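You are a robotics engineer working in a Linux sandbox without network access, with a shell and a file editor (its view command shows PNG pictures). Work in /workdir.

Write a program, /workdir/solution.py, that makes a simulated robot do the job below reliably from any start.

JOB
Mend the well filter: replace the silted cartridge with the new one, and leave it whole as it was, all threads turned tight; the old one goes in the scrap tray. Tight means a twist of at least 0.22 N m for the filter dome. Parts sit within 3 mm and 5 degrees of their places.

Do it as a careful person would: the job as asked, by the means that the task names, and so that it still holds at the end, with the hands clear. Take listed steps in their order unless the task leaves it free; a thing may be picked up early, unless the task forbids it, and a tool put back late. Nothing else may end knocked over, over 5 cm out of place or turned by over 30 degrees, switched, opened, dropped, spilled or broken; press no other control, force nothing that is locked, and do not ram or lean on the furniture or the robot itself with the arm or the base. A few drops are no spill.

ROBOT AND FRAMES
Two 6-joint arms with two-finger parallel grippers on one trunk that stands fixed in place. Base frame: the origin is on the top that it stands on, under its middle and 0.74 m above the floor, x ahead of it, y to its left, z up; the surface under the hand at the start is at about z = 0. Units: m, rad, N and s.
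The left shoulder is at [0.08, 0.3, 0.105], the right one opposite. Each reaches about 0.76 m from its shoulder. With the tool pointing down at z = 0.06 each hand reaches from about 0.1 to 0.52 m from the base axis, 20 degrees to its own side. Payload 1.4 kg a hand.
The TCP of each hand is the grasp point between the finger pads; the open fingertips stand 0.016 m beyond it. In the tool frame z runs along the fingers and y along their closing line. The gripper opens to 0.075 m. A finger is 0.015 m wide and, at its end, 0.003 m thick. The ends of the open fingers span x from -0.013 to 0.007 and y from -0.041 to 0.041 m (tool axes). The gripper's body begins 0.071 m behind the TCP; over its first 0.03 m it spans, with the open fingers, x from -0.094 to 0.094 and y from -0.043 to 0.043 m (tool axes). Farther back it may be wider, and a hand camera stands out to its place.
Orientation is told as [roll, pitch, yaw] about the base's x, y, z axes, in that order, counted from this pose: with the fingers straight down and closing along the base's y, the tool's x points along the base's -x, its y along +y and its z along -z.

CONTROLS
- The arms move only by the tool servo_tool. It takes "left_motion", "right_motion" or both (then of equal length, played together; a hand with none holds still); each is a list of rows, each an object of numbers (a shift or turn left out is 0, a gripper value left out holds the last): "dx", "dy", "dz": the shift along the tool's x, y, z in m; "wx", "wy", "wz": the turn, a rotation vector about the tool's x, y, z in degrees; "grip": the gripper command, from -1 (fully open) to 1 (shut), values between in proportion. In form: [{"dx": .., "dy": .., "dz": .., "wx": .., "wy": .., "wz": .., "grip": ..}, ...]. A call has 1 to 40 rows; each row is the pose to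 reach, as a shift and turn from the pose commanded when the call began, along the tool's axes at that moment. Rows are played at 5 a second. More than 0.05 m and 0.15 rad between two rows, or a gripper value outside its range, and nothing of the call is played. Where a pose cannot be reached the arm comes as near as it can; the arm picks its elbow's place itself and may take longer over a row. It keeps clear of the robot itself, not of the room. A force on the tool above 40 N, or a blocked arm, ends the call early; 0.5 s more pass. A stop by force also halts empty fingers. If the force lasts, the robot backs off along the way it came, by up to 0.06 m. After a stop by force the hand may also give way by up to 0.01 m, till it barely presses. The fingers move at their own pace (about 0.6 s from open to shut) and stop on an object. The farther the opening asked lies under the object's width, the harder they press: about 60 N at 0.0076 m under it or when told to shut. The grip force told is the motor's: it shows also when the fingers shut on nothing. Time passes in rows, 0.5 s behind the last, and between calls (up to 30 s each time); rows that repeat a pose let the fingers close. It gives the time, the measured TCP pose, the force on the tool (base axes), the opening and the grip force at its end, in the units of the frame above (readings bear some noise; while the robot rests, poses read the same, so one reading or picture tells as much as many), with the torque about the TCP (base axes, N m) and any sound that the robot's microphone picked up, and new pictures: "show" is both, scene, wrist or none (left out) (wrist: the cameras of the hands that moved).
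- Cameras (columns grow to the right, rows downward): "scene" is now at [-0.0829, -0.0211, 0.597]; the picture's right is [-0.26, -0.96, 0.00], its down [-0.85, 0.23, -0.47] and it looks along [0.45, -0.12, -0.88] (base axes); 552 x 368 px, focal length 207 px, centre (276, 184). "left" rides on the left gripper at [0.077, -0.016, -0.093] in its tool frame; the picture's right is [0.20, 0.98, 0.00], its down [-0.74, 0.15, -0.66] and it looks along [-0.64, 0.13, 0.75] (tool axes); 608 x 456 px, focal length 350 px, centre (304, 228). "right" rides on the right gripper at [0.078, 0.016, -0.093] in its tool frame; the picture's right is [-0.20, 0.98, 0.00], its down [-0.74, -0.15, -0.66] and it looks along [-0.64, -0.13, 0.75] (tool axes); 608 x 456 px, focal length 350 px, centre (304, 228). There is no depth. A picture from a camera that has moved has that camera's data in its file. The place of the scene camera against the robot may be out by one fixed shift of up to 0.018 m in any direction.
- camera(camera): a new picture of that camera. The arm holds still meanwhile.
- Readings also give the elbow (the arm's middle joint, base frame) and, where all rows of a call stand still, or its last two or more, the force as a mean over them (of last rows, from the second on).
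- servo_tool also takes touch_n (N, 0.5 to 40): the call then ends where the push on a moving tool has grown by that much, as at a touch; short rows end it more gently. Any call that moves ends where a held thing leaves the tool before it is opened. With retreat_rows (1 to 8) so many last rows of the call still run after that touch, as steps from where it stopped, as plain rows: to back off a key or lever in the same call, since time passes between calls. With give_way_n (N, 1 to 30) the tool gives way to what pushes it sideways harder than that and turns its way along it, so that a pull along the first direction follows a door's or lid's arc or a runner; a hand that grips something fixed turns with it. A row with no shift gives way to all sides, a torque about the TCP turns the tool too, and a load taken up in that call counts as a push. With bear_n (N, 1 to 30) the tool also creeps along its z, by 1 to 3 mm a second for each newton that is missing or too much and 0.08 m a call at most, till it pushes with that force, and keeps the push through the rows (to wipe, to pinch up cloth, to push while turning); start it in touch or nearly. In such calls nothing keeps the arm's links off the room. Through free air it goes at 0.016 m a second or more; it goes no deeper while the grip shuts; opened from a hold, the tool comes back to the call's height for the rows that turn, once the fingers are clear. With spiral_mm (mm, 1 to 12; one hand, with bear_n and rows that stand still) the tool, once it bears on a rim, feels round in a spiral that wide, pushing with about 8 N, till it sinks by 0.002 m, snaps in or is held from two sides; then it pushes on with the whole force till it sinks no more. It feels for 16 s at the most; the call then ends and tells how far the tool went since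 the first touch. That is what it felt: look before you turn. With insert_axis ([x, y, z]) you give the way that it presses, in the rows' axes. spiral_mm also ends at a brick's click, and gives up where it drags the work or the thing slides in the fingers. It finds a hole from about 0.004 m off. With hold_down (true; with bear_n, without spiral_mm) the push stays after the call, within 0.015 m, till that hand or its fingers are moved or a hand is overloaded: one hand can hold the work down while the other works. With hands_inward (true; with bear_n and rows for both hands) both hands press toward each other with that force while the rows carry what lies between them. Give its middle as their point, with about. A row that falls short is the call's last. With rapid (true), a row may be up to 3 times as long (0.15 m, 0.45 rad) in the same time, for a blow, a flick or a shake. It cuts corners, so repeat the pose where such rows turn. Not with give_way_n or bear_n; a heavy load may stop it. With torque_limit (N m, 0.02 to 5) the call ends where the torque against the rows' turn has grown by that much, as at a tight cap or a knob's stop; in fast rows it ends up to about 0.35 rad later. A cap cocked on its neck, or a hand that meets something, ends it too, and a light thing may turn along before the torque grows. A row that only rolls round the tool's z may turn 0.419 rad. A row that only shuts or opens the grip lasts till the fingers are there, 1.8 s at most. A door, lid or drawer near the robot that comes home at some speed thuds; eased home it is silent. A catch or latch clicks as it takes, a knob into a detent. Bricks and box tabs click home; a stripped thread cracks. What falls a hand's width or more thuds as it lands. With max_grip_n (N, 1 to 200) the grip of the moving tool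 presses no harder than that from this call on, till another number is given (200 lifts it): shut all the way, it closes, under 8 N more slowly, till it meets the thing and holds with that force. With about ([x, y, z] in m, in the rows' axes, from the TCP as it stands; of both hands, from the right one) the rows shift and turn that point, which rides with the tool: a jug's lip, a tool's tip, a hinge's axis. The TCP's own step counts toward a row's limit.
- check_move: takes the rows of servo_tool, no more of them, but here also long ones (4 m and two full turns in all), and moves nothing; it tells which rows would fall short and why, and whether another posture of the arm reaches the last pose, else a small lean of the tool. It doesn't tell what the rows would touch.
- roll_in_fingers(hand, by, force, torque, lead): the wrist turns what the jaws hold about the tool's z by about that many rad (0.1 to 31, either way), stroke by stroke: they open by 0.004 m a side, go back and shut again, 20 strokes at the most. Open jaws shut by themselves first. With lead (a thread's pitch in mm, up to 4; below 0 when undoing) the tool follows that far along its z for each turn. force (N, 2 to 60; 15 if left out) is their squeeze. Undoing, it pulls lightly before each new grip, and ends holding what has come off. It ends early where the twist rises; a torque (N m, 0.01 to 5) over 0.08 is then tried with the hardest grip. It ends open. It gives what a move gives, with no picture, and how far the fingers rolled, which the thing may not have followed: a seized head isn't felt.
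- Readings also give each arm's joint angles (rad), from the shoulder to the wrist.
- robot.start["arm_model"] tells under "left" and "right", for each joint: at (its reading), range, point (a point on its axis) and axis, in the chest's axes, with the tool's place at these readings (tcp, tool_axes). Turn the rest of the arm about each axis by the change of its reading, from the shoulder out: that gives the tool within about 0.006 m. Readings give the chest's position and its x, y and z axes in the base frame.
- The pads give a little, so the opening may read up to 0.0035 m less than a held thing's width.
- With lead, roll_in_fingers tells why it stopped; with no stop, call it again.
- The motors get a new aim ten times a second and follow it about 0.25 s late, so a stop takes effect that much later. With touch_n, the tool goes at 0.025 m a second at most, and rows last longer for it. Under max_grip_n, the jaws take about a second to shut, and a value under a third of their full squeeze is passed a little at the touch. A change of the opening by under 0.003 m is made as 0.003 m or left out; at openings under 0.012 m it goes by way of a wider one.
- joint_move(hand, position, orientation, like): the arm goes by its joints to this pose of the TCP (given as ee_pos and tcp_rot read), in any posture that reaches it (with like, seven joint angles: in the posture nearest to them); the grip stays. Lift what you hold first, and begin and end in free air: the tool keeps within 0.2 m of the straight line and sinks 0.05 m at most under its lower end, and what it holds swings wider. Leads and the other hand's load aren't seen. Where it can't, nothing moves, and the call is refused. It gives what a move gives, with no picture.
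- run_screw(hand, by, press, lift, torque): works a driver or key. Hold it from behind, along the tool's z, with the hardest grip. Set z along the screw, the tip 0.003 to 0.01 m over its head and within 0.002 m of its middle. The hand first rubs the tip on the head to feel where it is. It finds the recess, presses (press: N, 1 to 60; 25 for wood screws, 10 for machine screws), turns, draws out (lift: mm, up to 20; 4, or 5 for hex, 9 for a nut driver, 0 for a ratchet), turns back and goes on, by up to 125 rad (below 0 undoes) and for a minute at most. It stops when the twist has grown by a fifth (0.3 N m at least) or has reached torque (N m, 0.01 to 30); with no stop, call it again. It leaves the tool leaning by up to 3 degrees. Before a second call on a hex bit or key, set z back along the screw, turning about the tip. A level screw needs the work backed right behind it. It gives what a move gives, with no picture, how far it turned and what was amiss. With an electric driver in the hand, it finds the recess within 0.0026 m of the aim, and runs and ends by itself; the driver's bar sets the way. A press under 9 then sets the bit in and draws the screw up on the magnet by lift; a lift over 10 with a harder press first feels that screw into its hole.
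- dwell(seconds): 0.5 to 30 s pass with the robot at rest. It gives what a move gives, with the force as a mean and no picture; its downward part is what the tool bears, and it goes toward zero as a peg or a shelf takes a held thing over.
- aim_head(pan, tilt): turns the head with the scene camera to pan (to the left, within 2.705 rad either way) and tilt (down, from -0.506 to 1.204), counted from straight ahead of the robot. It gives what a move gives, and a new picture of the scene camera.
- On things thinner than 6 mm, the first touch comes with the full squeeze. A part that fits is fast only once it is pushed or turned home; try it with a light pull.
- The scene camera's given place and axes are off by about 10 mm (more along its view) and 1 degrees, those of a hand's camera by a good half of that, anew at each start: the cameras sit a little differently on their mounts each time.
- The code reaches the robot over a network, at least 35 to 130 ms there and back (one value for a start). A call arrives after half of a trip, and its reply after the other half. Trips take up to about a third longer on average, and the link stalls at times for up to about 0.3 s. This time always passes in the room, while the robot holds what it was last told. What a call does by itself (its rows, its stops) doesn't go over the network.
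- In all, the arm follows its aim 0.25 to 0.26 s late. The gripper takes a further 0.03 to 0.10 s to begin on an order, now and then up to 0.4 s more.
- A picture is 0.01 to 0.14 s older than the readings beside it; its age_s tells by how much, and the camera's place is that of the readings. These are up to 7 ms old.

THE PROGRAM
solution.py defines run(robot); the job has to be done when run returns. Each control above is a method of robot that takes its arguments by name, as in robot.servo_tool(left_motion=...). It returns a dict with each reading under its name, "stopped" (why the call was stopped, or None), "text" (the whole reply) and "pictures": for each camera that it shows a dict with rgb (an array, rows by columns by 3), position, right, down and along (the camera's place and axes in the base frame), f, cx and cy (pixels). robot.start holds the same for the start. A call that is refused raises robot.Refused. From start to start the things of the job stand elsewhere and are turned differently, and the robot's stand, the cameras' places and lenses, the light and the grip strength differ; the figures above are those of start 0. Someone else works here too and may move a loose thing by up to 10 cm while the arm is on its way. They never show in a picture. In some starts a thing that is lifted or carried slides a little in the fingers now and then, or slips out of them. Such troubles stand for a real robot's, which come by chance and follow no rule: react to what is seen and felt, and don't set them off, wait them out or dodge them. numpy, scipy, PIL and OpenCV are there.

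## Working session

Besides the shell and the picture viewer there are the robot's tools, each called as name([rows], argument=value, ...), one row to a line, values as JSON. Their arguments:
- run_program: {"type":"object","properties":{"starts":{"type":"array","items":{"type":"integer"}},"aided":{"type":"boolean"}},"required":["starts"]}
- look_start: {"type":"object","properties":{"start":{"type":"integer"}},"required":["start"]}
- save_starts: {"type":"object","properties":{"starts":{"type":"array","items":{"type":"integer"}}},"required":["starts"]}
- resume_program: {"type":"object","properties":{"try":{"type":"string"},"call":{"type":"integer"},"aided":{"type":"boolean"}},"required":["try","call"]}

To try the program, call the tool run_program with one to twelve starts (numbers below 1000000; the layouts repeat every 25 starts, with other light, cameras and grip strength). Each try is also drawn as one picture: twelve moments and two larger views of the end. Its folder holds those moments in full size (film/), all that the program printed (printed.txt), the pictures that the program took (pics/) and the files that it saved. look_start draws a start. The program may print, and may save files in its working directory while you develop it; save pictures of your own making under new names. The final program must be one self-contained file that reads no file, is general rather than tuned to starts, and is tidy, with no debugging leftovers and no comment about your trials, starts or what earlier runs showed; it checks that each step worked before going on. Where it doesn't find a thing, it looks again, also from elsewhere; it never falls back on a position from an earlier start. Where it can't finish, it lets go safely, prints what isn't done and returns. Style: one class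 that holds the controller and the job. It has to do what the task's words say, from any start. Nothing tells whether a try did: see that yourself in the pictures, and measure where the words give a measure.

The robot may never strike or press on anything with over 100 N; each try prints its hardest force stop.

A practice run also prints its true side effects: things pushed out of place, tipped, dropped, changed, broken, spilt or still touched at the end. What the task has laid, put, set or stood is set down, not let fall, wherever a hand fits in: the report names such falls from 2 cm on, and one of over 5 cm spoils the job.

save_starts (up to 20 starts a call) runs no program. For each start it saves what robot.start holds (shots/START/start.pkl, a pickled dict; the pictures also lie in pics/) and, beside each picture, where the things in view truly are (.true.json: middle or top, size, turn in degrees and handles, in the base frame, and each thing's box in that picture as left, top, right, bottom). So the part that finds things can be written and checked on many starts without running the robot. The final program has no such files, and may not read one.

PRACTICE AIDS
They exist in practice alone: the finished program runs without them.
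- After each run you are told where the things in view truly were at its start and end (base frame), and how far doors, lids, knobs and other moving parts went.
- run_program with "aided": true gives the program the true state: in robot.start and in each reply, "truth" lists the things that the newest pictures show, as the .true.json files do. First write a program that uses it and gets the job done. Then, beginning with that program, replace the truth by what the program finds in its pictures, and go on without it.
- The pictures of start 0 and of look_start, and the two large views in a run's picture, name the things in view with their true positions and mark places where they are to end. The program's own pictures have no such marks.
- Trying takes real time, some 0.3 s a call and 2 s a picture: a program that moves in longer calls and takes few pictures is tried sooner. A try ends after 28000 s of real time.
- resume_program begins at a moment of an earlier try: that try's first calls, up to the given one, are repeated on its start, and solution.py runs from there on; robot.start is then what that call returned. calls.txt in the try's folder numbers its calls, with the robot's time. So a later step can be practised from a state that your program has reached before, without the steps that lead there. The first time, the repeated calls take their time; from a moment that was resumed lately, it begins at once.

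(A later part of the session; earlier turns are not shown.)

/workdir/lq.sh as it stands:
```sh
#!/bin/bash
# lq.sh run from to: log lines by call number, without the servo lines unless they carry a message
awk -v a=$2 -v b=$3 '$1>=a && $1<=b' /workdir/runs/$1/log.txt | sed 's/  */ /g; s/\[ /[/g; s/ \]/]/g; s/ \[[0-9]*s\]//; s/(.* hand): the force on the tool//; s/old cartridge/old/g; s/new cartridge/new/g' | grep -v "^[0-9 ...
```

```bash
cd /workdir && cat src/d_job.py
```

```text
    # ------------------------------------------------------------ finding things

    def look(self):
        side = self.arm.side
        return self.develop(self.robot.camera(camera=side)["pictures"][side], self.arm)

    def overlook(self, pan=0.0):
        reply = self.call("aim_head", pan=float(self.gaze[0] + pan), tilt=float(self.gaze[1]))
        self.overviews.append(self.develop(reply["pictures"]["scene"]))
        return self.overviews[-1]

    def lookouts(self):
        """Pictures of the bench from one place after another."""
        yield self.overlook()
        toward = self.bearing(self.arm, self.pivot)
        for heading in (0, toward + 40 * DEG, toward - 40 * DEG, toward):
            if self.travel(self.hovering(self.arm, heading, 0.22)):
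                yield self.look()
                yield self.overlook()
        for pan in (-0.6, 0.6):
            yield self.overlook(pan)

    def pick_out(self, shot, name, centre=(0.3, 0, 0), extent=0.8, tilts=(0,)):
        """Searches a picture for a thing on the bench, and records it if it is clearly there."""
        yaws = [yaw_of(self.where(name))] if name == "dome" else None
        finds = [self.search(shot, name, centre, extent, yaws, tilt) for tilt in tilts]
        place, score = max(finds, key=lambda found: found[1])
        if score > CLEARLY[name]:
            self.note(name, place)
        return score > CLEARLY[name]

    def find(self, *names):
        for shot in self.lookouts():
            names = [name for name in names
                     if not self.pick_out(shot, name, tilts=RESTS[name] if name in self.fallen else (0,))]
            if not names:
                return
        raise RuntimeError(f"the {names[0]} is nowhere to be seen")

    def track_down(self, name):
        """Looks closely for a fallen part: where it should have landed, then at one likely spot after another."""
        self.decoys = []
        if name == "old cartridge" and self.visit("tray") and self.not_red(self.look()) > 0.1:
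            return self.note(name, pose(), "tray")
        for _ in range(6):
            if self.visit(name):
                return
            self.decoys.append(self.middle(name))
            self.find(name)
        raise RuntimeError(f"the {name} can't be made out")

    def find_leaflet(self, shots):
        """Records the leaflet, which faces the robot and stands in the arms' way, from the clearest picture."""
        finds = [self.search(shot, "leaflet", (0.3, 0, 0), 0.8) for shot in shots]
        for place, score in sorted(finds, key=lambda found: found[1]):
            if score > CLEARLY["leaflet"] and np.linalg.inv(place)[1, 3] < -0.16:
                self.note("leaflet", place)

    def find_filter(self, shots):
        """Records the filter, which its blue parts give away, from the clearest picture; tells whether it is seen."""
        blues = [self.search(shot, "dome", (0.3, 0, SEATS["dome"]), 0.7)[0][:3, 3] * [1, 1, 0] for shot in shots]
        for extent in (0.02, 0.12):
            finds = [self.search(shot, "filter", blue, extent) for shot, blue in zip(shots, blues)]
            place, score = max(finds, key=lambda found: found[1])
            if score > CLEARLY["filter"]:
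                self.pivot = place[:3, 3]
                self.note("filter", place)
                self.note("wall", place)
                self.note("dome", pose(SEATS["dome"] * UP), "filter")
                return True
        return False

    def calibrate(self):
        """Learns the working arm's errors from pictures of the filter and of its own fingers."""
        arm, good = self.arm, 0
        self.back_off()
        for swing, tilt, back, height in VIEWS:
            heading = self.bearing(arm, self.pivot) + swing * DEG
            if not self.travel(hand_pose(self.pivot + height * UP - back * direction(heading), heading, tilt * DEG)):
                continue
            shot = self.look()
            if not good:
                self.fit(shot, {"finger": FIXED}, ["finger"])
                place, score = self.search(shot, "filter", self.pivot, 0.08, [yaw_of(self.where("filter"))])
                if score < 0.15:
                    continue
                arm.errors[9:12] -= place[:3, 3] - self.pivot
            good += self.fit(shot, {"filter": FIXED, **{name: SEATED for name in self.stack("filter")}}, ["filter"])
        if good < 3:
            raise RuntimeError("the hand's camera doesn't make out the filter")
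        arm.calibrated = True

    def measure(self, shot, name, spread):
        """Fits a thing, what rests on it and the filter; tells whether it is seen, a screen with its bung."""
        spreads = {name: spread, **{other: SEATED for other in self.stack(name)}, "filter": FIXED}
        return self.fit(shot, spreads, [name, "bung"] if "bung" in spreads else [name])

    def spot(self, name):
        """Measures with the hand's camera where a thing is; tells whether it is there."""
        shot, records, on = self.look(), dict(self.things), self.things[name].on
        if is_upright(self.where(name)) and (on or self.pick_out(shot, name, self.middle(name) * [1, 1, 0], 0.15)):
            if self.measure(shot, name, SEATED if on else LOOSE):
                if name == "dome":
                    self.things[name].place = self.things[name].place @ pose(turn=self.rib_turn(shot) * UP)
                    self.measure(shot, name, TURNING)
                return True
        self.things[name] = records[name]
        if name in self.fallen and not on and self.study(shot, name):
            return True
        self.things = records
        return False

    def examine(self, name):
        """Like spot, but looks again from either side before it gives a thing up."""
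        views = [turned(raised(self.tool(), 0.01), swing * UP, self.where(name)[:3, 3]) for swing in (0.5, -0.5)]
        return self.spot(name) or any(self.travel(view) and self.spot(name) for view in views)

    def visit(self, name):
        """Takes a hand to where its camera has a thing on the bench in view, and examines the thing."""
        point = self.middle(name)
        if norm(point - self.arm.points[0]) > RANGE:
            self.use(self.nearest_arm(name))
        away = norm((point - self.arm.points[0])[:2])
        radius = np.clip(away - 0.1, 0.14, 0.4)
        tilt = max(np.arctan2(away - radius, 0.14) - 27 * DEG, -4 * DEG)
        view = self.hovering(self.arm, self.bearing(self.arm, point), radius, 0.14, tilt)
        return self.travel(view) and self.examine(name)

    # ------------------------------------------------------------ where things go

    def seat(self, name):
        return raised(self.where("filter"), THREAD_START if name == "dome" else SEATS[name])

    def roomy_spots(self, name):
        """Points of the bench that are clear of the other things and easy to reach, the best first."""
        spots = apply(self.where("filter"), grid(span(0.36, 0.02), span(0.16, 0.02), [0]))
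        room = np.min([distance(SHAPES[other], apply(np.linalg.inv(self.where(other)), spots + 0.01 * UP))
                       - (0.03 if other != "filter" else 0) for other in self.things
                       if self.things[other].on is None and other != name], 0)
        radii = norm((spots - self.arm.points[0])[:, :2])
        merits = room.clip(max=0.085) - 0.12 * norm(spots - self.pivot) - 0.2 * abs(radii - 0.27)
        usable = (room > 0.045) & (radii > 0.2) & (radii < 0.46) & (norm(spots) > 0.13) & (spots[:, 0] > 0.04)
        return spots[usable][np.argsort(-merits[usable])]

    def parking(self, name):
        """A place near the filter, seen to be bare, for a part that has come off."""
        spare = "new cartridge"
        for shot in self.lookouts():
            if name != spare and self.things[spare].on is None:
                self.pick_out(shot, spare, self.where(spare)[:3, 3], 0.15)
            for ease in (8 * MM, 0):
                for spot in filter(self.bare, self.roomy_spots(name)):
                    if self.approach(self.arm, name, upright(spot), 20 * DEG)[0] > ease:
                        return upright(spot)
        raise RuntimeError(f"there is no room to set the {name} down")

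    def halfway(self, name):
        """A place on the bench to which one grip takes a thing: standing, or else lying so that it can be stood up."""
        now = self.where(name)
        spots = [self.parking(name)[:3, 3], self.middle(name) * [1, 1, 0]]
        spots += filter(self.bare, self.roomy_spots(name)[::5])
        for place in map(upright, spots):
            if self.grips(name, now, place):
                return place
        for spot in spots if not is_upright(now) else []:
            for yaw in np.arange(0, 360, 30) * DEG:
                place = upright(spot, yaw) @ resting(SHAPES[name], RESTS[name][1] * DEG)
                if self.grips(name, place, upright(spot)) and self.grips(name, now, place):
                    return place
        raise RuntimeError(f"no hand can get at the {name}")

    def scrap_place(self):
        """Measures the tray; returns the place on its floor, well inside its walls, that is easiest to reach."""
        for _ in range(3):
            if self.visit("tray"):
                break
            self.find("tray")
        else:
            raise RuntimeError("the tray can't be made out")
        lying = not is_upright(self.where("old cartridge"))
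        spots = apply(self.where("tray"), grid(span(0.045, 0.005), span(0.01 if lying else 0.02, 0.005), [4 * MM]))
        radii = np.min([norm(spots - arm.points[0]) for arm in self.arms], 0)
        spot = spots[np.argmin(abs(radii - radii.clip(0.21, 0.42)) + 0.3 * norm(spots - spots.mean(0)))]
        return upright(spot, yaw_of(self.where("tray"))) @ resting(SHAPES["old cartridge"], lying * np.pi / 2)

    # ------------------------------------------------------------ taking and setting down

    def standoff(self, name, place, heading, angle):
        """A pose of the hand above and behind a thing's place, from which its camera sees that place."""
        shift = (0.045 if name == "dome" else 0.06) * UP - 0.03 * direction(heading)
        return pose(shift) @ self.holding(name, place, heading, angle)

    def grasp(self, name, goal):
        """Lowers the open hand round a thing and shuts it; tells whether the thing is held."""
        if self.sink(goal, 0.02) or norm(gap(self.tool(), goal)[0]) < 5 * MM:
            self.settle(goal, tolerance=1.2 * MM)
            self.squeeze(SQUEEZE[name])
            if self.holds(name):
                self.note(name, np.linalg.inv(self.tool()) @ spun(self.where(name), self.tool()), "hand")
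                return True
            self.squeeze(0)
        return False

    def lift(self, name, place, on):
        """Lifts the held thing clear of its place and tells whether it came; if not, the hand leaves it there."""
        free = name != "dome" or on != "filter" or self.comes_off()
        if free and self.slide(raised(self.tool(), self.headroom(name, place) - self.height(name, place)), 0.012):
            return True
        self.slide(raised(self.tool(), -self.height(name, place)))
        self.set_on(name, place, on)
        self.squeeze(0)
        self.slide(raised(self.tool(), 0.04), 0.02)
        return False

    def take(self, name, target):
        """Grasps a thing in a way that suits its target, and lifts it clear."""
        for _ in range(6):
            arm, angle, heading = self.plan(name, target)
            self.use(arm)
            before = self.where(name)
            self.go(self.standoff(name, before, heading, angle))
            if not self.examine(name):
                self.find(name)
                continue
            place, on = self.where(name), self.things[name].on
            turn = wrap(yaw_of(place) - heading, np.pi) if name == "dome" or abs(place[2, 2]) < 0.95 else 0
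            if norm(gap(before, place)[0]) > 0.02 or abs(turn) > 15 * DEG or before[:3, 2] @ place[:3, 2] < 0.9:
                continue
            goal = self.holding(name, place, heading + turn, angle)
            self.glide(raised(goal, 0.04))
            if not self.grasp(name, goal):
                self.glide(raised(goal, 0.045))
            elif self.lift(name, place, on):
                return
            elif name == "dome" and on == "filter":
                self.screw_off(np.pi)
        raise RuntimeError(f"the {name} couldn't be taken")

    def setting(self, name, target, heading):
        """The pose of the hand in which the held thing rests on a target."""
        return spun(target, upright(target[:3, 3], heading)) @ np.linalg.inv(self.things[name].place)

    def height(self, name, target):
        return self.where(name)[2, 3] - target[2, 3]

    def bring(self, name, target):
        """Carries the held thing to just above a target; returns the hand's heading and picture there."""
        self.find_in_hand(self.look(), name)
        held = self.things[name]
        self.note(name, target)
        angles = np.array([0, 3, -3]) * DEG + np.arctan2(-held.place[0, 2], -held.place[2, 2])
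        headings = (self.approach(self.arm, name, target, angle)[1] for angle in angles)
        heading = next((each for each in headings if each is not None), None)
        self.things[name] = held
        if heading is None:
            raise RuntimeError(f"the {name} can't be brought to its place")
        self.go(raised(self.setting(name, target, heading), self.headroom(name, target)))
        shot = self.look()
        self.find_in_hand(shot, name)
        return heading, shot

    def lower(self, name, target, heading):
        """Lowers the held thing toward a target till something bears it."""
        goal = self.setting(name, target, heading)
        self.settle(raised(goal, self.headroom(name, target) - 5 * MM), self.things[name].place[:3, 3])
        if self.sink(goal, 0.012):
            self.bear(5)

    def let_go(self, name, target, on=None):
        """Opens the hand, draws it back and sees that the thing stands on its target."""
        self.set_on(name, spun(target, self.where(name)), on)
        self.squeeze(0)
        self.slide(raised(self.tool(), 0.04), 0.02)
        self.glide(pose(0.02 * UP - 0.03 * direction(yaw_of(self.tool()))) @ self.tool(), lean=25 * DEG)
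        if not self.examine(name) or (on == "filter" and norm(gap(self.where(name), target)[0]) > 3.5 * MM):
            raise RuntimeError(f"the {name} isn't where it was set down")

    def park(self, name, target):
        """Sets the held thing down on the bench or in the tray."""
        heading, shot = self.bring(name, target)
        on = "tray" if self.stands_in("tray", target) else None
        if on:
            self.fit(shot, {"tray": LOOSE}, [])
            if self.not_red(shot) > 0.08:
                raise RuntimeError("the tray isn't where it was")
        self.lower(name, target, heading)
        if self.height(name, target) > 0.02:
            self.slide(raised(self.tool(), 0.02))
            raise RuntimeError(f"something lies where the {name} was to stand")
        self.let_go(name, target, on)

    def insert(self, name, target):
        """Sets the held part into its seat; where it catches on a rim, it feels round for the way in."""
        heading = self.bring(name, target)[0]
        for _ in range(3):
            self.lower(name, target, heading)
            if self.height(name, target) > 2.5 * MM:
                self.bear(spiral_mm=7)
            if self.height(name, target) < 2.5 * MM:
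                return self.let_go(name, target, "filter")
            self.slide(raised(self.tool(), self.headroom(name, target) - self.height(name, target)), 0.012)
            self.find_in_hand(self.look(), name)
        raise RuntimeError(f"the {name} doesn't go into its seat")

    def move(self, name, put, destination):
        """Takes a thing to its destination, by way of the bench if one grip won't do; a mishap begins it anew."""
        for tries_left in range(5, -1, -1):
            try:
                if name in self.fallen and self.root(name) != "filter":
                    self.track_down(name)
                    if self.things[name].on == "tray":
                        return
                target = destination()
                for _ in range(3):
                    if not self.grips(name, self.where(name), target):
                        halfway = self.halfway(name)
                        self.take(name, halfway)
                        self.park(name, halfway)
                self.take(name, target)
                return put(name, target)
            except RuntimeError as trouble:
                if not tries_left:
                    raise
                print(f"Trying again, because {trouble}.")
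            self.fallen |= {name} & set(RESTS)
            self.free_hand()

    def free_hand(self):
        """Sets down what the hand still holds, and draws it back."""
        name = self.load()
        if name:
            self.park(name, self.parking(name))
        else:
            self.squeeze(0)
            self.glide(raised(self.tool(), np.clip(0.2 - self.tool()[2, 3], 0, 0.03)), lean=25 * DEG)

    # ------------------------------------------------------------ the thread

    def rib_pose(self, heading, rise=0.0):
        return hand_pose(self.pivot + (self.where("dome")[2, 3] + SHAPES["dome"].grip[2] + rise) * UP, heading, 0)

    def reach_rib(self):
        """Brings the nearer hand over the dome and looks at it; returns the arm's bearing."""
        self.use(self.nearest_arm("filter"))
        bearing = self.bearing(self.arm, self.pivot)
        self.go(self.rib_pose(bearing, 0.025))
        self.spot("dome")
        return bearing

    def stroke_start(self, yaw, sense):
        """Of the hand's two headings for a rib at this yaw, the one within the wrist's half turn."""
        middle = self.bearing(self.arm, self.pivot) - sense * 15 * DEG
        return middle + wrap(yaw - middle, np.pi)

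    def roll_to(self, heading, rise):
        """Turns the hand about the filter's axis, a little above the rib's place."""
        bearing = self.bearing(self.arm, self.pivot)
        now = bearing + wrap(yaw_of(self.tool()) - bearing)
        headings = np.linspace(now, heading, int(abs(heading - now) / 0.12) + 2)
        self.follow([self.rib_pose(each, rise) for each in headings])

    def grip_rib(self, sense):
        """Grips the dome's rib at the start of a stroke; returns the hand's heading."""
        for _ in range(3):
            heading = self.stroke_start(yaw_of(self.where("dome")), sense)
            self.roll_to(heading, 10 * MM)
            if self.spot("dome"):
                heading += wrap(yaw_of(self.where("dome")) - heading, np.pi)
                self.settle(self.rib_pose(heading), tolerance=1.2 * MM)
                self.squeeze(SQUEEZE["dome"])
                if self.holds("dome"):
                    return heading
                self.leave_rib()
        raise RuntimeError("the dome's rib couldn't be gripped")

    def leave_rib(self):
        self.squeeze(0)
        self.glide(raised(self.tool(), 10 * MM))

    def twist(self, heading, angle, step=0.12, pull=0.0, **options):
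        """Turns the gripped dome along its thread; returns how far it went."""
        start, shares = self.where("dome")[2, 3], np.linspace(0, angle, int(abs(angle) / step) + 2)[1:]
        rises = np.clip(start + shares * LEAD, SEATS["dome"], THREAD_START) - start + pull
        self.follow([self.rib_pose(heading + share, rise) for share, rise in zip(shares, rises)], **options)
        angle = angle / 2 + wrap(yaw_of(self.tool()) - heading - angle / 2)
        height = np.clip(start + angle * LEAD, SEATS["dome"], THREAD_START)
        self.set_on("dome", upright(self.pivot + height * UP, heading + angle), "filter")
        return angle

    def comes_off(self):
        """Tries the held dome with a light pull, and with a turn backward in case its thread has caught again."""
        start = self.tool()
        self.glide(turned(raised(start, 6 * MM), 15 * DEG * UP, self.pivot), 1.5 * MM)
        return self.tool()[2, 3] - start[2, 3] > 3.5 * MM

    def screw_off(self, angle):
        """Undoes the dome by at least an angle, pulling it off the thread's end, till its rib points along the arm."""
        bearing, stopped = self.reach_rib(), False
        for _ in range(20):
            heading = self.grip_rib(1)
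            last = bearing - heading > angle + 0.3
            stroke = max(bearing - heading, 0.1) if last else bearing + np.pi / 2 - heading
            angle -= self.twist(heading, stroke, pull=(4 if stopped else 1.5) * MM, torque_limit=0.8)
            stopped = self.reply["stopped"]
            self.leave_rib()
            if last and not stopped:
                return
        raise RuntimeError("the dome doesn't come off its thread")

    def screw_on(self):
        """Turns the dome down its thread till it binds; tells whether it is home and tight there."""
        bearing = self.reach_rib()
        for _ in range(20):
            heading, bound = self.grip_rib(-1), False
            heading += self.twist(heading, bearing - np.pi / 2 - heading, pull=-1.5 * MM, torque_limit=0.25)
            if self.reply["stopped"]:
                while not bound and heading > bearing - 105 * DEG:
                    heading += self.twist(heading, -3 * DEG, 1 * DEG)
                    home = self.where("dome")[2, 3] < SEATS["dome"] + 2.5 * MM
                    bound = self.reply[self.arm.side + "_moment"][2] > (TIGHT if home else TIGHT / 2)
            self.leave_rib()
            if bound:
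                return home
        return False

    # ------------------------------------------------------------ the job

    def survey_the_bench(self):
        for attempt in range(2):
            if attempt:
                for self.arm in self.arms:
                    self.back_off()
            shots = [self.overlook(pan) for pan in (-0.6, 0.6, 0)]
            self.find_leaflet(shots)
            if self.find_filter(shots):
                break
        else:
            raise RuntimeError("the filter is nowhere to be seen")
        self.arm = self.nearest_arm("filter")
        self.calibrate()
        self.find("tray", "new cartridge")

    def unscrew_the_dome(self):
        self.screw_off(THREAD_ANGLE)

    def set_the_dome_aside(self):
        self.move("dome", self.park, lambda: self.parking("dome"))

    def set_the_screen_aside(self):
        self.set_on("screen", self.seat("screen"), "filter")
        self.set_on("bung", self.seat("bung"), "screen")
        self.move("screen", self.park, lambda: self.parking("screen"))

    def take_out_the_old_cartridge(self):
        """Scraps it at once, unless it falls where no hand gets at it before the other parts are gone."""
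        self.set_on("old cartridge", self.seat("old cartridge"), "filter")
        try:
            self.scrap_the_old_cartridge()
        except RuntimeError:
            if self.things["old cartridge"].on:
                raise

    def scrap_the_old_cartridge(self):
        if self.things["old cartridge"].on != "tray":
            self.move("old cartridge", self.park, self.scrap_place)

    def fit_the_new_cartridge(self):
        self.move("new cartridge", self.insert, lambda: self.seat("new cartridge"))

    def refit_the_screen(self):
        self.move("screen", self.insert, lambda: self.seat("screen"))

    def refit_the_bung(self):
        """The bung rides on the screen; it needs putting back only if a fall has parted the two."""
        if "bung" not in self.things:
            self.set_on("bung", self.seat("bung"), "screen")
            if not self.examine("bung"):
                self.fallen.add("bung")
                self.find("bung")
                self.move("bung", self.insert, lambda: self.seat("bung"))

    def refit_the_dome(self):
        self.move("dome", self.insert, lambda: self.seat("dome"))

    def tighten_the_dome(self):
        for attempt in range(3):
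            if attempt:
                self.screw_off((THREAD_START - self.where("dome")[2, 3]) / LEAD + np.pi)
            if self.screw_on():
                return
        raise RuntimeError("the dome doesn't come home tight")

    def work(self):
        steps = [self.survey_the_bench, self.unscrew_the_dome, self.set_the_dome_aside, self.set_the_screen_aside,
                 self.take_out_the_old_cartridge, self.fit_the_new_cartridge, self.refit_the_screen,
                 self.refit_the_bung, self.refit_the_dome, self.tighten_the_dome, self.scrap_the_old_cartridge]
        try:
            while steps:
                steps[0]()
                steps.pop(0)
        except (RuntimeError, self.robot.Refused) as trouble:
            print(f"Stopped, because {trouble}. Not done:", ", ".join(s.__name__.replace("_", " ") for s in steps))
        if self.arm.calibrated:
            self.withdraw()

    def withdraw(self):
        """Ends with the hand empty and clear; a load with no place to go is set down where it is."""
        with suppress(RuntimeError, self.robot.Refused):
            self.free_hand()
        with suppress(RuntimeError, self.robot.Refused):
            name = self.load()
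            if name:
                while self.bear(15) > 0.02:
                    pass
                self.set_on(name, self.where(name))
                self.free_hand()
            self.retire()


def run(robot):
    FilterService(robot).work()
```

```bash
cd /workdir && cat work/drop.py work/debug.py && cat work/ed.py work/t30.py && ls runs | tail -15
```

```text
# ======================================================== practice harness: lets parts fall
import random
_DROP=Record(on=False,names=[])
def _callD(old,v,control,**k):
    if _DROP.on and control=='servo_tool':
        rows=k[v.arm.side+'_motion']; _DROP.on=False
        for r in rows[random.randint(min(2,len(rows)-1),max(min(9,len(rows)-3),2)):]: r['grip']=-1
    return old(v,control,**k)
_wrap('call',_callD)
def _bringD(old,v,name,target):
    if _DROP.names and _DROP.names[0]==name: _DROP.names.pop(0); _DROP.on=True
    elif _DROP.names and _DROP.names[0]=='skip '+name: _DROP.names.pop(0)
    return old(v,name,target)
_wrap('bring',_bringD)
def _workD(old,v):
    random.seed(int(abs(v.robot.start['left_ee_pos'][2])*1e6)+SEED)
    _DROP.names=list(random.choice(DROPS)); _say('drops',_DROP.names)
    if not GATHER: return old(v)
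    v.survey_the_bench(); v.unscrew_the_dome(); v.set_the_dome_aside()
    v.set_on("screen", v.seat("screen"), "filter"); v.note("bung", pose(SEATS["bung"] * UP), "screen")
    def lose(name,dest):
        try: t=dest(); v.take(name,t); v.bring(name,t)
        except RuntimeError as e: _say('lost',name,e)
        v.free_hand(); v.retire(); v.overlook()
        for n in v.stack(name)+[name]: v.things.pop(n)
    lose('screen',lambda:v.parking('screen'))
    v.set_on("old cartridge", v.seat("old cartridge"), "filter")
    lose('old cartridge',v.scrap_place)
    lose('new cartridge',lambda:v.seat('new cartridge'))
    for s in v.lookouts(): pass
    for n in ('screen','bung','old cartridge','new cartridge'):
        t=_true(v,n); _say('TRUE',n,t,_D.truth.get(_TN[n][0]))
        if t is None or t[0][2]<-0.05: continue
        print(n,np.round(t[0]*1e3),t[1])
        p=t[0]*[1,1,0]; b=v.bearing(v.arm,p)
        for g in (v.viewpoint(p),hand_pose(p+0.11*UP-0.03*direction(b),b,12*DEG),hand_pose(p+0.11*UP-0.03*direction(b+1),b+1,10*DEG)):
            if v.travel(g): _say('CLOSE',n); v.look(); v.overlook()
    v.retire(); v.overlook(); pickle.dump({n:(_true(v,n),_D.truth.get(_TN[n][0])) for n in _TN},open('final.pkl','wb'))
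_wrap('work',_workD)


# ======================================================== development hooks
import pickle, time, traceback, os
np.set_printoptions(suppress=True, linewidth=200, precision=1)
_TN={'dome':('filter dome',.0485),'screen':('wire screen',.0305),'bung':('sealing bung',.017),'old cartridge':('silted cartridge',.035),'new cartridge':('new cartridge',.035),'tray':('scrap tray',.0175)}
_D=Record(n=0,truth={},T0=None,log=open('log.txt','w'),t0=time.time(),k=0,moves=[],looks={})
def _say(*a): print(_D.n,*a,file=_D.log,flush=True)
def _true(v,name):
    t=_D.truth.get(_TN.get(name,('',))[0])
    if not t or _D.T0 is None or 'filter' not in v.things: return None
    W=v.where('filter')@np.linalg.inv(_D.T0)
    return apply(W,np.array([t['centre']]))[0],t.get('tilt'),t['yaw']*DEG+yaw_of(W)
def _err(v,name):
    t=_true(v,name)
    if t is None or name not in v.things: return ''
    P=v.where(name); c=apply(P,np.array([[0,0,_TN[name][1]]]))[0]
    return f"err{(c-t[0])*1e3} tilt {np.degrees(np.arccos(min(1,P[2,2]))):.1f}/{t[1]}"+(f" dyaw {wrap(yaw_of(P)-t[2],np.pi)/DEG:.0f} true {wrap(t[2]-yaw_of(v.where('filter')))/DEG:.0f}" if name in('dome','tray') else '')
def _wrap(name,fn):
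    old=getattr(FilterService,name); f=lambda self,*a,**k:fn(old,self,*a,**k); f.__name__=name; setattr(FilterService,name,f)
def _call(old,v,control,**k):
    _D.n+=1; q0,aim0=v.arm.q,v.arm.aim; r=old(v,control,**k)
    for t in r.get('truth',[]):
        if 'centre' in t:
            o=_D.truth.get(t['name']); _D.truth[t['name']]=t
    if control=='servo_tool':
        _D.moves.append((v.arm.side,_D.n,q0,aim0,v.arm.q,k)); h=v.arm.side; T=v.tool(); held=v.stack('hand')
        extra=[l for l in r['text'].split('\n') if not l.startswith(('clock','left_','right_','chest','head pan','left joints','right joints','stops so'))]
        tr=''.join(f" <{n[:4]} {_err(v,n)}>" for n in held if _true(v,n) and n!='bung' and _TN[n][0] in [t['name'] for t in r.get('truth',[])])
        _say(f"  t={r['clock']:.0f} {h[0]} n={len(k[h+'_motion'])}",*[f"{a}={b}" for a,b in k.items() if not a.endswith(('motion','axis'))],(T[:3,3]-v.pivot)*1e3,f"yaw {yaw_of(T)/DEG:.0f} tilt {np.degrees(np.arccos(min(1,-T[2,2]))):.1f}",'F',np.round(r[h+'_ft_force']).astype(int),'Mz',r[h+'_moment'][2],'w',r[h+'_grip_width'],tr,*[e[:190] for e in extra if e.strip()])
    return r
_wrap('call',_call)
def _look(old,v):
    _D.n+=1; _D.looks[_D.n]=pickle.dumps(dict(arms=v.arms,side=v.arm.side,things=v.things,pivot=v.pivot,fallen=v.fallen,decoys=v.decoys,truth={n:_true(v,n) for n in _TN})); return old(v)
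_wrap('look',_look)
def _fit(old,v,shot,spreads,*a,**k):
    before={n:v.where(n) for n in spreads if n in v.things}; T=v.tool()
    ok=old(v,shot,spreads,*a,**k); name=next(iter(spreads))
    _say('  fit',ok,{n[:6]:round(float(c),2) for n,c in getattr(v,'clarity',{}).items()},'tool',gap(T,v.tool())[0]*1e3,'moved',(gap(before[name],v.where(name))[0]*1e3 if name in before else ''),_err(v,name))
    im=(255*(shot.rgb/255.)**0.8).astype(np.uint8); view=np.linalg.inv(v.camera(shot))
    B=[(n,view@v.where(n)) for n in v.things]+[('finger',view@v.tool(shot.arm)@f) for f in v.fingers(shot.arm)]
    for n,p in B:
        seen,px,_=[x[0] for x in v.project(shot,SHAPES[n],p[None])]
        for u in px[v.in_sight(shot,seen,px,B)]: cv2.circle(im,u.round().astype(int),1 if n==name else 0,(0,255,0) if ok else (255,0,255),-1)
    cv2.imwrite(f'fit{_D.n:04d}.jpg',im[...,::-1]); return ok
_wrap('fit',_fit)
def _search(old,v,shot,name,*a,**k):
    P,s=old(v,shot,name,*a,**k); _say('  search',name,round(np.degrees(np.arccos(min(1,P[2,2])))),'hand' if shot.arm else 'scene',round(float(s),2),(P[:3,3]-v.pivot)*1e3,round(yaw_of(P)/DEG)); return P,s
_wrap('search',_search)
def _fmt(x):
    if isinstance(x,np.ndarray) and x.shape==(4,4): return f"@{x[:3,3]*1e3}"
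    if isinstance(x,Record): return getattr(x,'side','shot')
    if isinstance(x,(float,np.floating)): return f"{x:.3f}"
    if isinstance(x,(list,tuple)): return '('+' '.join(map(_fmt,x))+')'
    return str(x)
def _trace(name,show_in=True):
    def fn(old,v,*a,**k):
        if show_in: _say(name.upper(),*map(_fmt,a),f"[{time.time()-_D.t0:.0f}s]")
        r=old(v,*a,**k)
        if r is not None and r is not True: _say(name,'->',_fmt(r))
        return r
    if hasattr(FilterService,name): _wrap(name,fn)
for _n in 'calibrate back_off retire find take park scrap insert bring lower grasp lift let_go free_hand screw_on screw_off scrap_place track_down halfway'.split(): _trace(_n)
for _n in 'plan parking travel twist bear not_red comes_off'.split(): _trace(_n,False)
def _fih(old,v,shot,name):
    b=v.things[name].place; e0=_err(v,name); old(v,shot,name); s=v.score; a=v.things[name].place; g=pose(SHAPES[name].grip)
    _say('  inhand',name,round(float(s),2),'slid',gap(b@g,a@g)[0]*1e3,f"{gap(b,a)[1][1]/DEG:.1f}",'was',e0,'now',_err(v,name)); return s
_wrap('find_in_hand',_fih)
def _study(old,v,shot,name):
    ok=old(v,shot,name); P=v.where(name)
    _say('  study',name,ok,getattr(v,'scores',''),(v.middle(name)-v.pivot)*1e3,'axis',P[:3,2]*10,f"ev {v.lid_evidence(shot,P):.2f}" if name=='screen' else '',_err(v,name))
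    im=(255*(shot.rgb/255.)**0.8).astype(np.uint8)
    for u in v.project(shot,SHAPES[name],(np.linalg.inv(v.camera(shot))@P)[None])[1][0]:
        if abs(u).max()<3000: cv2.circle(im,u.round().astype(int),1,(0,255,0) if ok else (255,0,255),-1)
    cv2.imwrite(f'study{_D.n:04d}.jpg',im[...,::-1]); return ok
_wrap('study',_study)
def _step(name):
    def fn(old,v,*a,**k):
        d={k:x for k,x in vars(v).items() if k!='robot' and k not in _STEPS}; d['reply']={k:x for k,x in d['reply'].items() if k!='pictures'}
        pickle.dump((d,_D.n,_D.T0,_D.truth),open(f'state_{name}.pkl','wb')); _say('=====',name); return old(v,*a,**k)
    _wrap(name,fn)
_STEPS='survey_the_bench unscrew_the_dome set_the_dome_aside set_the_screen_aside take_out_the_old_cartridge fit_the_new_cartridge refit_the_screen refit_the_bung refit_the_dome tighten_the_dome'.split()
for _n in _STEPS: _step(_n)
def run(robot):
    try:
        if 'RESUME' in globals():
            d,_D.n,_D.T0,_D.truth=pickle.load(open(f'/workdir/runs/{RESUME[0]}/state_{RESUME[1]}.pkl','rb'))
            v=FilterService.__new__(FilterService); v.fallen,v.decoys=set(),[]; vars(v).update(d); v.robot=robot
            for n in _STEPS[:_STEPS.index(RESUME[1])]: setattr(v,n,lambda:None)
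            if 'LOOK' in globals():
                d=pickle.loads(pickle.load(open(f'/workdir/runs/{RESUME[0]}/looks.pkl','rb'))[LOOK]); _D.n=LOOK-1
                v.arms,v.things=d['arms'],d['things']; v.arm=[a for a in v.arms if a.side==d['side']][0]; v.fallen=set(d.get('fallen',()))|set(FALLEN)
                def first(): _say('=====',RESUME[1]); eval(FIRST,globals(),dict(v=v))
                first.__name__=RESUME[1]; setattr(v,RESUME[1],first)
        else:
            v=FilterService(robot)
            for t in robot.start.get('truth',[]):
                if 'centre' in t: _D.truth[t['name']]=t
            if 'filter dome' in _D.truth: t=_D.truth['filter dome']; _D.T0=upright([*t['centre'][:2],0],_D.truth.get('wire screen',t)['yaw']*DEG)
        if 'LAST' in globals():
            for n in _STEPS[_STEPS.index(LAST)+1:]: setattr(v,n,lambda:None)
        v.work()
    except Exception:
        _say(traceback.format_exc()); print(traceback.format_exc()[-700:])
    pickle.dump(_D.looks,open('looks.pkl','wb')); pickle.dump(_D.moves,open('moves.pkl','wb'))
    print('calls',_D.n,'real',round(time.time()-_D.t0))
def sub(f,a,b,n=1):
    s=open(f).read(); assert s.count(a)>=1,(f,a); assert n!=1 or s.count(a)==1,(f,a,s.count(a)); open(f,'w').write(s.replace(a,b))
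A,B,V,C,D='src/a_head.py','src/b_arm.py','src/b_vision.py','src/c_motion.py','src/d_job.py'
def cut(f,a,b,new):
    s=open(f).read(); i=s.index(a); j=s.index(b,i); open(f,'w').write(s[:i]+new+s[j:])
exec(open('work/dev.py').read())
from PIL import Image
def load_looks(run):
    L=pickle.load(open(f'runs/{run}/looks.pkl','rb'))
    fs=[f for f in sorted(glob.glob(f'runs/{run}/pics/*.png')) if not f.endswith('scene.png') and '/000_' not in f]
    assert len(fs)==len(L),(len(fs),len(L))
    return {n:(L[n],f) for n,f in zip(sorted(L),fs)}
def revive(entry):
    blob,f=entry; d=pickle.loads(blob); v=FilterService.__new__(FilterService)
    v.fallen=d.get('fallen',set()); v.decoys=d.get('decoys',[]); v.arms,v.things,v.pivot=d['arms'],d['things'],d['pivot']; v.arm=[a for a in v.arms if a.side==d['side']][0]
    pic=json.load(open(f[:-4]+'.json')); pic['rgb']=np.array(Image.open(f).convert('RGB'))
    return v,v.develop(pic,v.arm),d['truth'],pic
def state(run,step):
    d,*_=pickle.load(open(f'runs/{run}/state_{step}.pkl','rb')); v=FilterService.__new__(FilterService); v.fallen=set(); v.decoys=[]; vars(v).update(d); return v
043_start286
044_start281
045_start281
046_start100
046_start102
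046_start104
046_start105
046_start107
046_start109
046_start110
046_start112
046_start114
046_start117
046_start119
046_start121
```

```bash
cd /workdir && ./lq.sh 046_107 215 300 170 | head -80; cat runs/046_107/printed.txt | tail -20
```

```text
awk: fatal: cannot open file `/workdir/runs/046_107/log.txt' for reading: No such file or directory
cat: runs/046_107/printed.txt: No such file or directory
```

```bash
cd /workdir && ./lq.sh 046_start107 215 300 170 | head -70; cat runs/046_start107/printed.txt | tail -20; cat work/dev.py
```

```text
215 GRASP old @[234. -158.5 85.7]
225 BRING old @[477.3 -401. 4.]
226 inhand old 0.39 slid [-1.7 0. 0.6] 1.4 was err[-0.7 -0.6 -0.3] tilt 0.1/0 now err[0.3 0.3 -0.4] tilt 1.4/0
228 inhand old 0.43 slid [0. -0.1 0.] -0.0 was err[0.4 0.6 -0.2] tilt 0.3/1 now err[0.4 0.4 -0.2] tilt 0.3/1
228 fit True {'tray': 0.92} tool [-0.1 -0.1 0.2] moved [0.8 0.5 -0.] err[-0.5 0. -0.5] tilt 0.0/0 dyaw 0 true 0
228 not_red -> 0.005
236 LET_GO old @[477.3 -401. 4.] tray
241 fit True {'filter': 0.0, 'old ca': 0.93} tool [-0.2 0.6 -0.2] moved [1.2 -1.6 0.4] err[-1.1 -0.1 0.4] tilt 0.3/0
241 ===== fit_the_new_cartridge
241 TAKE new @[233.8 -158. 28.]
241 plan -> (right 0.175 -0.018)
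243 search new 0 hand 0.21 [-52.8 -138. 0.] 0
245 search new 0 hand 1.0 [-69.8 -147. 0.] 0
245 fit True {'filter': 1.0, 'new ca': 0.65} tool [-0.2 0.5 -0.] moved [-2.2 0.5 0.] err[-0.4 -0.3 0.] tilt 0.0/0
245 plan -> (right 0.052 0.828)
246 t=516 r n=13 [-95.8 -170.2 138.6] yaw 47 tilt 8.7 F [1 1 2] Mz -0.04 w 0.075 right hand out of reach, approached as far as the arm can: row 11 (row 11: the arm would 
246 travel -> False
247 t=522 r n=9 [-90.5 -165.8 128.5] yaw 48 tilt 5.1 F [0 0 2] Mz -0.05 w 0.075 right hand out of reach, approached as far as the arm can: row 8 (row 8: the arm would mee
247 travel -> False
247 FREE_HAND
249 TRACK_DOWN new
251 search new 0 hand 0.12 [-23.9 -68.5 0.] 0
251 search new 0 hand 0.12 [-23.9 -68.5 0.] 0
251 study new False [0.06, 0.01] [-24.8 -69.5 34.4] axis [0. 0. 10.] err[46.7 76.8 0.] tilt 0.0/0
253 search new 0 hand 0.12 [-26.9 -73.5 0.] 0
253 search new 0 hand 0.12 [-26.9 -73.5 0.] 0
253 study new True [0.07, 0.83] [-72.2 -147.7 34.4] axis [0. 0. 10.] err[-0.6 -1.5 0.] tilt 0.0/0
253 TAKE new @[233.8 -158. 28.]
253 plan -> (right 0.052 0.817)
254 t=541 r n=17 [-94.3 -169.7 137.8] yaw 47 tilt 8.0 F [2 2 2] Mz -0.03 w 0.075 right hand out of reach, approached as far as the arm can: row 16 (row 16: the arm would 
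254 travel -> False
255 t=545 r n=13 [-92.6 -168.4 131.5] yaw 47 tilt 6.3 F [2 2 3] Mz -0.07 w 0.075 right hand out of reach, approached as far as the arm can: row 12 (row 12: the arm would 
255 travel -> False
255 FREE_HAND
257 TRACK_DOWN new
259 search new 0 hand 0.12 [-23.2 -68.7 0.] 0
259 search new 0 hand 0.12 [-23.2 -68.7 0.] 0
259 study new False [0.06, 0.16] [-27.2 -236.7 24.] axis [7. 7.1 0.] err[44.8 -90.1 -11.] tilt 90.0/0
261 search new 0 hand 0.16 [-11.2 -68.7 0.] 0
261 search new 0 hand 0.16 [-11.2 -68.7 0.] 0
261 search new 90 hand 0.2 [-43.8 -76.7 24.] -19
261 study new False [0.09, 0.16] [-0.7 -89.7 24.] axis [9.5 -3.2 0.] err[71.4 56.3 -11.] tilt 90.0/0
263 search new 0 hand 0.17 [-17.2 -63.7 0.] 0
263 search new 0 hand 0.17 [-17.2 -63.7 0.] 0
263 study new False [0.08, 0.01] [-16.3 -68.5 34.4] axis [0. 0. 10.] err[55.3 77.7 0.] tilt 0.0/0
263 FIND new
264 search new 0 scene 0.32 [-36.8 -165. 0.] 0
264 search new 90 scene 0.42 [120.8 140.4 24.] 143
266 search new 0 hand 0.32 [353.2 -84. 0.] 0
266 search new 90 hand 0.35 [370.1 -119. 24.] 119
267 search new 0 scene 0.27 [-36.8 -165. 0.] 0
267 search new 90 scene 0.41 [120.8 140.4 24.] 143
269 search new 0 hand 0.19 [3.2 117. 0.] 0
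269 search new 90 hand 0.25 [-425.7 690.7 24.] 53
270 search new 0 scene 0.11 [-64.8 192. 0.] 0
270 search new 90 scene 0.13 [19.6 202.3 24.] -176
272 search new 0 hand 0.2 [334.2 -111. 0.] 0
272 search new 90 hand 0.42 [387.4 -128.3 24.] 122
273 search new 0 scene 0.27 [-36.8 -166. 0.] 0
273 search new 90 scene 0.42 [120.8 140.4 24.] 143
275 search new 0 hand 0.21 [17.2 110. 0.] 0
275 search new 90 hand 0.3 [388.6 -155.5 24.] 124
276 search new 0 scene 0.28 [-36.8 -165. 0.] 0
276 search new 90 scene 0.42 [120.8 140.4 24.] 143
277 search new 0 scene 0.34 [-20.8 -165. 0.] 0
277 search new 90 scene 0.48 [-6.7 -153.5 24.] -148
278 search new 0 scene 0.26 [-119.8 591. 0.] 0
278 search new 90 scene 0.32 [-90.7 607.7 24.] -155
278 FREE_HAND
280 TRACK_DOWN new
Trying again, because the screen slipped out of the fingers.
Trying again, because no hand can take the screen where it has to go.
Trying again, because no hand can get at the screen.
Trying again, because there is no clear way for the arm.
Trying again, because there is no clear way for the arm.
Trying again, because the new cartridge is nowhere to be seen.
Trying again, because the new cartridge is nowhere to be seen.
Trying again, because the new cartridge is nowhere to be seen.
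Stopped, because the new cartridge is nowhere to be seen. Not done: fit the new cartridge, refit the screen, refit the bung, <lambda>, <lambda>, scrap the old cartridge
calls 350 real 1486
import pickle,json,glob,time,sys,os
src=''.join(open(f).read() for f in sorted(glob.glob('/workdir/src/*.py')))
exec(compile(src,'src','exec'))
np.set_printoptions(suppress=True,linewidth=170,precision=3)
def shot_start(s):
    st=pickle.load(open(f'shots/{s}/start.pkl','rb'))
    T={t['name']:t for f in glob.glob(f'shots/{s}/pics/*.true.json') for t in json.load(open(f))['things']}
    return st,T
def mosaic(ims,cols,f='work/a.png',sc=1):
    h=max(i.shape[0] for i in ims); w=max(i.shape[1] for i in ims)
    ims=[cv2.copyMakeBorder(i,0,h-i.shape[0],0,w-i.shape[1],cv2.BORDER_CONSTANT) for i in ims]
    ims=ims+[0*ims[0]]*(-len(ims)%cols); M=np.vstack([np.hstack(ims[i:i+cols]) for i in range(0,len(ims),cols)])[...,::-1]
    cv2.imwrite(f,cv2.resize(M,None,fx=sc,fy=sc,interpolation=cv2.INTER_AREA))
def draw(v,shot,name,place,im,col=(255,0,0),sc=1):
    _,px,_=v.project(shot,SHAPES[name],(np.linalg.inv(v.camera(shot))@place)[None])
    for p in px[0]:
        if abs(p).max()<3000: cv2.circle(im,((p+0.5)*sc-0.5).round().astype(int),0 if sc==1 else 1,col,-1)
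FIXED=np.array([1e-5]*6)
def replay(n):
    """service, log entries and true camera poses (board frame) of a multi-view run"""
    h,O,yaw,L,ps=pickle.load(open(f'work/ba_{n}.pkl','rb')); s=int(n.split('start')[1]) if 'start' in n else 0
    st,_=shot_start(s%25); v=FilterService(Record(start=st)); v.arm=[a for a in v.arms if a.side==h][0]
    v.frame=np.linalg.inv(upright(O,yaw)); v.note('filter',np.eye(4))
    C=[v.frame@framed(c,R.T) for c,R in ps]
    v.arm.mount=np.linalg.inv(v.reading(L[0],h))@framed(L[0]['pictures'][h]['position'],[L[0]['pictures'][h][a] for a in('right','down','along')])
    return v,L,C
def zoom(v,shot,rgb,names,centre,half=110,sc=4):
    view=np.linalg.inv(v.camera(shot)); m=v.pixels(shot,apply(view,np.array([centre]))[0]); o=m-half
    im=cv2.warpAffine(rgb,np.array([[sc,0,-o[0]*sc],[0,sc,-o[1]*sc]]),(2*half*sc,)*2,flags=cv2.INTER_CUBIC); im=(255*(im/255.)**0.7).astype(np.uint8)
    B=[(n,view@v.where(n)) for n in v.things]+[('finger',view@v.tool(shot.arm)@f) for f in v.fingers(shot.arm)]
    for n,p in B:
        if n not in names: continue
        seen,px,_=[a[0] for a in v.project(shot,SHAPES[n],p[None])]
        for u in (px[v.in_sight(shot,seen,px,B)]-o)*sc: cv2.circle(im,u.round().astype(int),1,(255,0,0),-1)
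    return im
```

```bash
cd /workdir && grep -h "out of reach" runs/046_start107/log.txt | cut -c1-400; grep -h "out of reach" runs/046_start121/log.txt | cut -c1-400;  ./lq.sh 046_start121 205 240 200 | head -50; grep -l "out of reach" runs/04[13]_*/log.txt
```

```text
204   t=435 r n=2 [ 40.  157.1  56.9] yaw 145 tilt 53.7 F [0 0 0] Mz -0.01 w 0.0747  right hand out of reach, approached as far as the arm can: row 1 (row 1: the arm can't take that pose from this posture; short by 0.0 m and 0.052 rad)
246   t=516 r n=13 [ -95.8 -170.2  138.6] yaw 47 tilt 8.7 F [1 1 2] Mz -0.04 w 0.075  right hand out of reach, approached as far as the arm can: row 11 (row 11: the arm would meet the robot's body; short by 0.005 m and 0.035 rad)
247   t=522 r n=9 [ -90.5 -165.8  128.5] yaw 48 tilt 5.1 F [0 0 2] Mz -0.05 w 0.075  right hand out of reach, approached as far as the arm can: row 8 (row 8: the arm would meet the robot's body; short by 0.012 m and 0.052 rad)
254   t=541 r n=17 [ -94.3 -169.7  137.8] yaw 47 tilt 8.0 F [2 2 2] Mz -0.03 w 0.075  right hand out of reach, approached as far as the arm can: row 16 (row 16: the arm would meet the robot's body; short by 0.02 m and 0.105 rad)
255   t=545 r n=13 [ -92.6 -168.4  131.5] yaw 47 tilt 6.3 F [2 2 3] Mz -0.07 w 0.075  right hand out of reach, approached as far as the arm can: row 12 (row 12: the arm would meet the robot's body; short by 0.015 m and 0.087 rad)
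206 search tray 0 hand 0.8 [20.5 -392.3 0.] 91
206 fit True {'filter': 0.0, 'tray': 0.9} tool [0.4 -0. -0.] moved [-2.5 0. 0.] err[-1. -1.3 -0.5] tilt 0.0/0 dyaw 0 true 0
207 not_red -> 0.002
209 search old 0 hand 0.36 [21.5 -269.3 0.] 0
209 search old 90 hand 0.75 [67.9 -272.9 24.] 179
209 study old True [0.18, 0.55] [32.8 -274.3 24.] axis [-10. -0.2 0.] err[-2.1 -1.2 1.] tilt 90.0/90
209 SCRAP_PLACE
211 search tray 0 hand 0.8 [20.7 -395.1 0.] 91
211 fit True {'filter': 0.0, 'tray': 0.93} tool [0.2 -0.2 -0.] moved [-2.1 2. 0.] err[-0.3 -2. -0.5] tilt 0.0/0 dyaw 1 true 0
211 scrap_place -> @[266.8 -324.5 28.]
211 HALFWAY old
212 search new 0 scene 0.97 [-127. -112. 0.] 0
212 parking -> @[227.5 -76.9 0.]
212 FREE_HAND
214 TRACK_DOWN old
216 search tray 0 hand 0.81 [21.3 -390.3 0.] 89
216 fit True {'filter': 0.0, 'tray': 0.91} tool [0.3 0.2 -0.1] moved [-2.6 -1.6 0.] err[-0.2 -0.9 -0.5] tilt 0.0/0 dyaw 1 true 0
217 not_red -> 0.001
219 search old 0 hand 0.37 [21.8 -266.3 0.] 0
219 search old 90 hand 0.76 [67.2 -271.9 24.] 179
219 study old True [0.17, 0.61] [32.3 -274. 24.] axis [-10. -0.1 0.] err[-2.6 -0.9 1.] tilt 90.0/90
219 SCRAP_PLACE
221 search tray 0 hand 0.8 [21.5 -394.7 0.] 89
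221 fit True {'filter': 0.0, 'tray': 0.95} tool [0.2 -0.1 -0.2] moved [-2.5 1.4 0.] err[0. -2.2 -0.5] tilt 0.0/0 dyaw 1 true 0
221 scrap_place -> @[267.2 -324.7 28.]
221 HALFWAY old
222 search new 0 scene 0.96 [-127. -112. 0.] 0
222 parking -> @[227.5 -76.9 0.]
222 ===== fit_the_new_cartridge
222 TAKE new @[248. 103. 28.]
222 plan -> (right 0.279 1.102)
224 search new 0 hand 0.88 [-122. -112. 0.] 0
224 fit True {'filter': 0.91, 'new ca': 0.83} tool [-0.9 1.4 0.5] moved [-5. -0.1 -0.] err[-0.7 -0.4 -0.] tilt 0.0/0
225 GRASP new @[121. -9.1 58.]
232 BRING new @[248. 103. 28.]
233 inhand new 0.37 slid [0.5 1.6 -0.3] -0.5 was err[1.2 -0.6 0.8] tilt 0.5/0 now err[-0.3 -0.3 0.9] tilt 0.3/0
234 t=574 r n=13 [-4. -1.3 138.8] yaw 65 tilt 16.2 F [-1 -1 2] Mz -0.03 w 0.0749 <new err[151.1 40.7 81.9] tilt 0.5/180> heard: thud
234 FREE_HAND
236 TAKE new @[248. 103. 28.]
236 plan -> (right 0.279 1.134)
238 fit False {'filter': 0.94, 'new ca': 0.12} tool [0. 0. 0.] moved [0. 0. 0.] err[155.1 42.6 28.] tilt 0.0/180
240 fit False {'filter': 0.96, 'new ca': 0.17} tool [0. 0. 0.] moved [0. 0. 0.] err[155.1 42.6 28.] tilt 0.0/180
runs/041_start252/log.txt
runs/041_start265/log.txt
```

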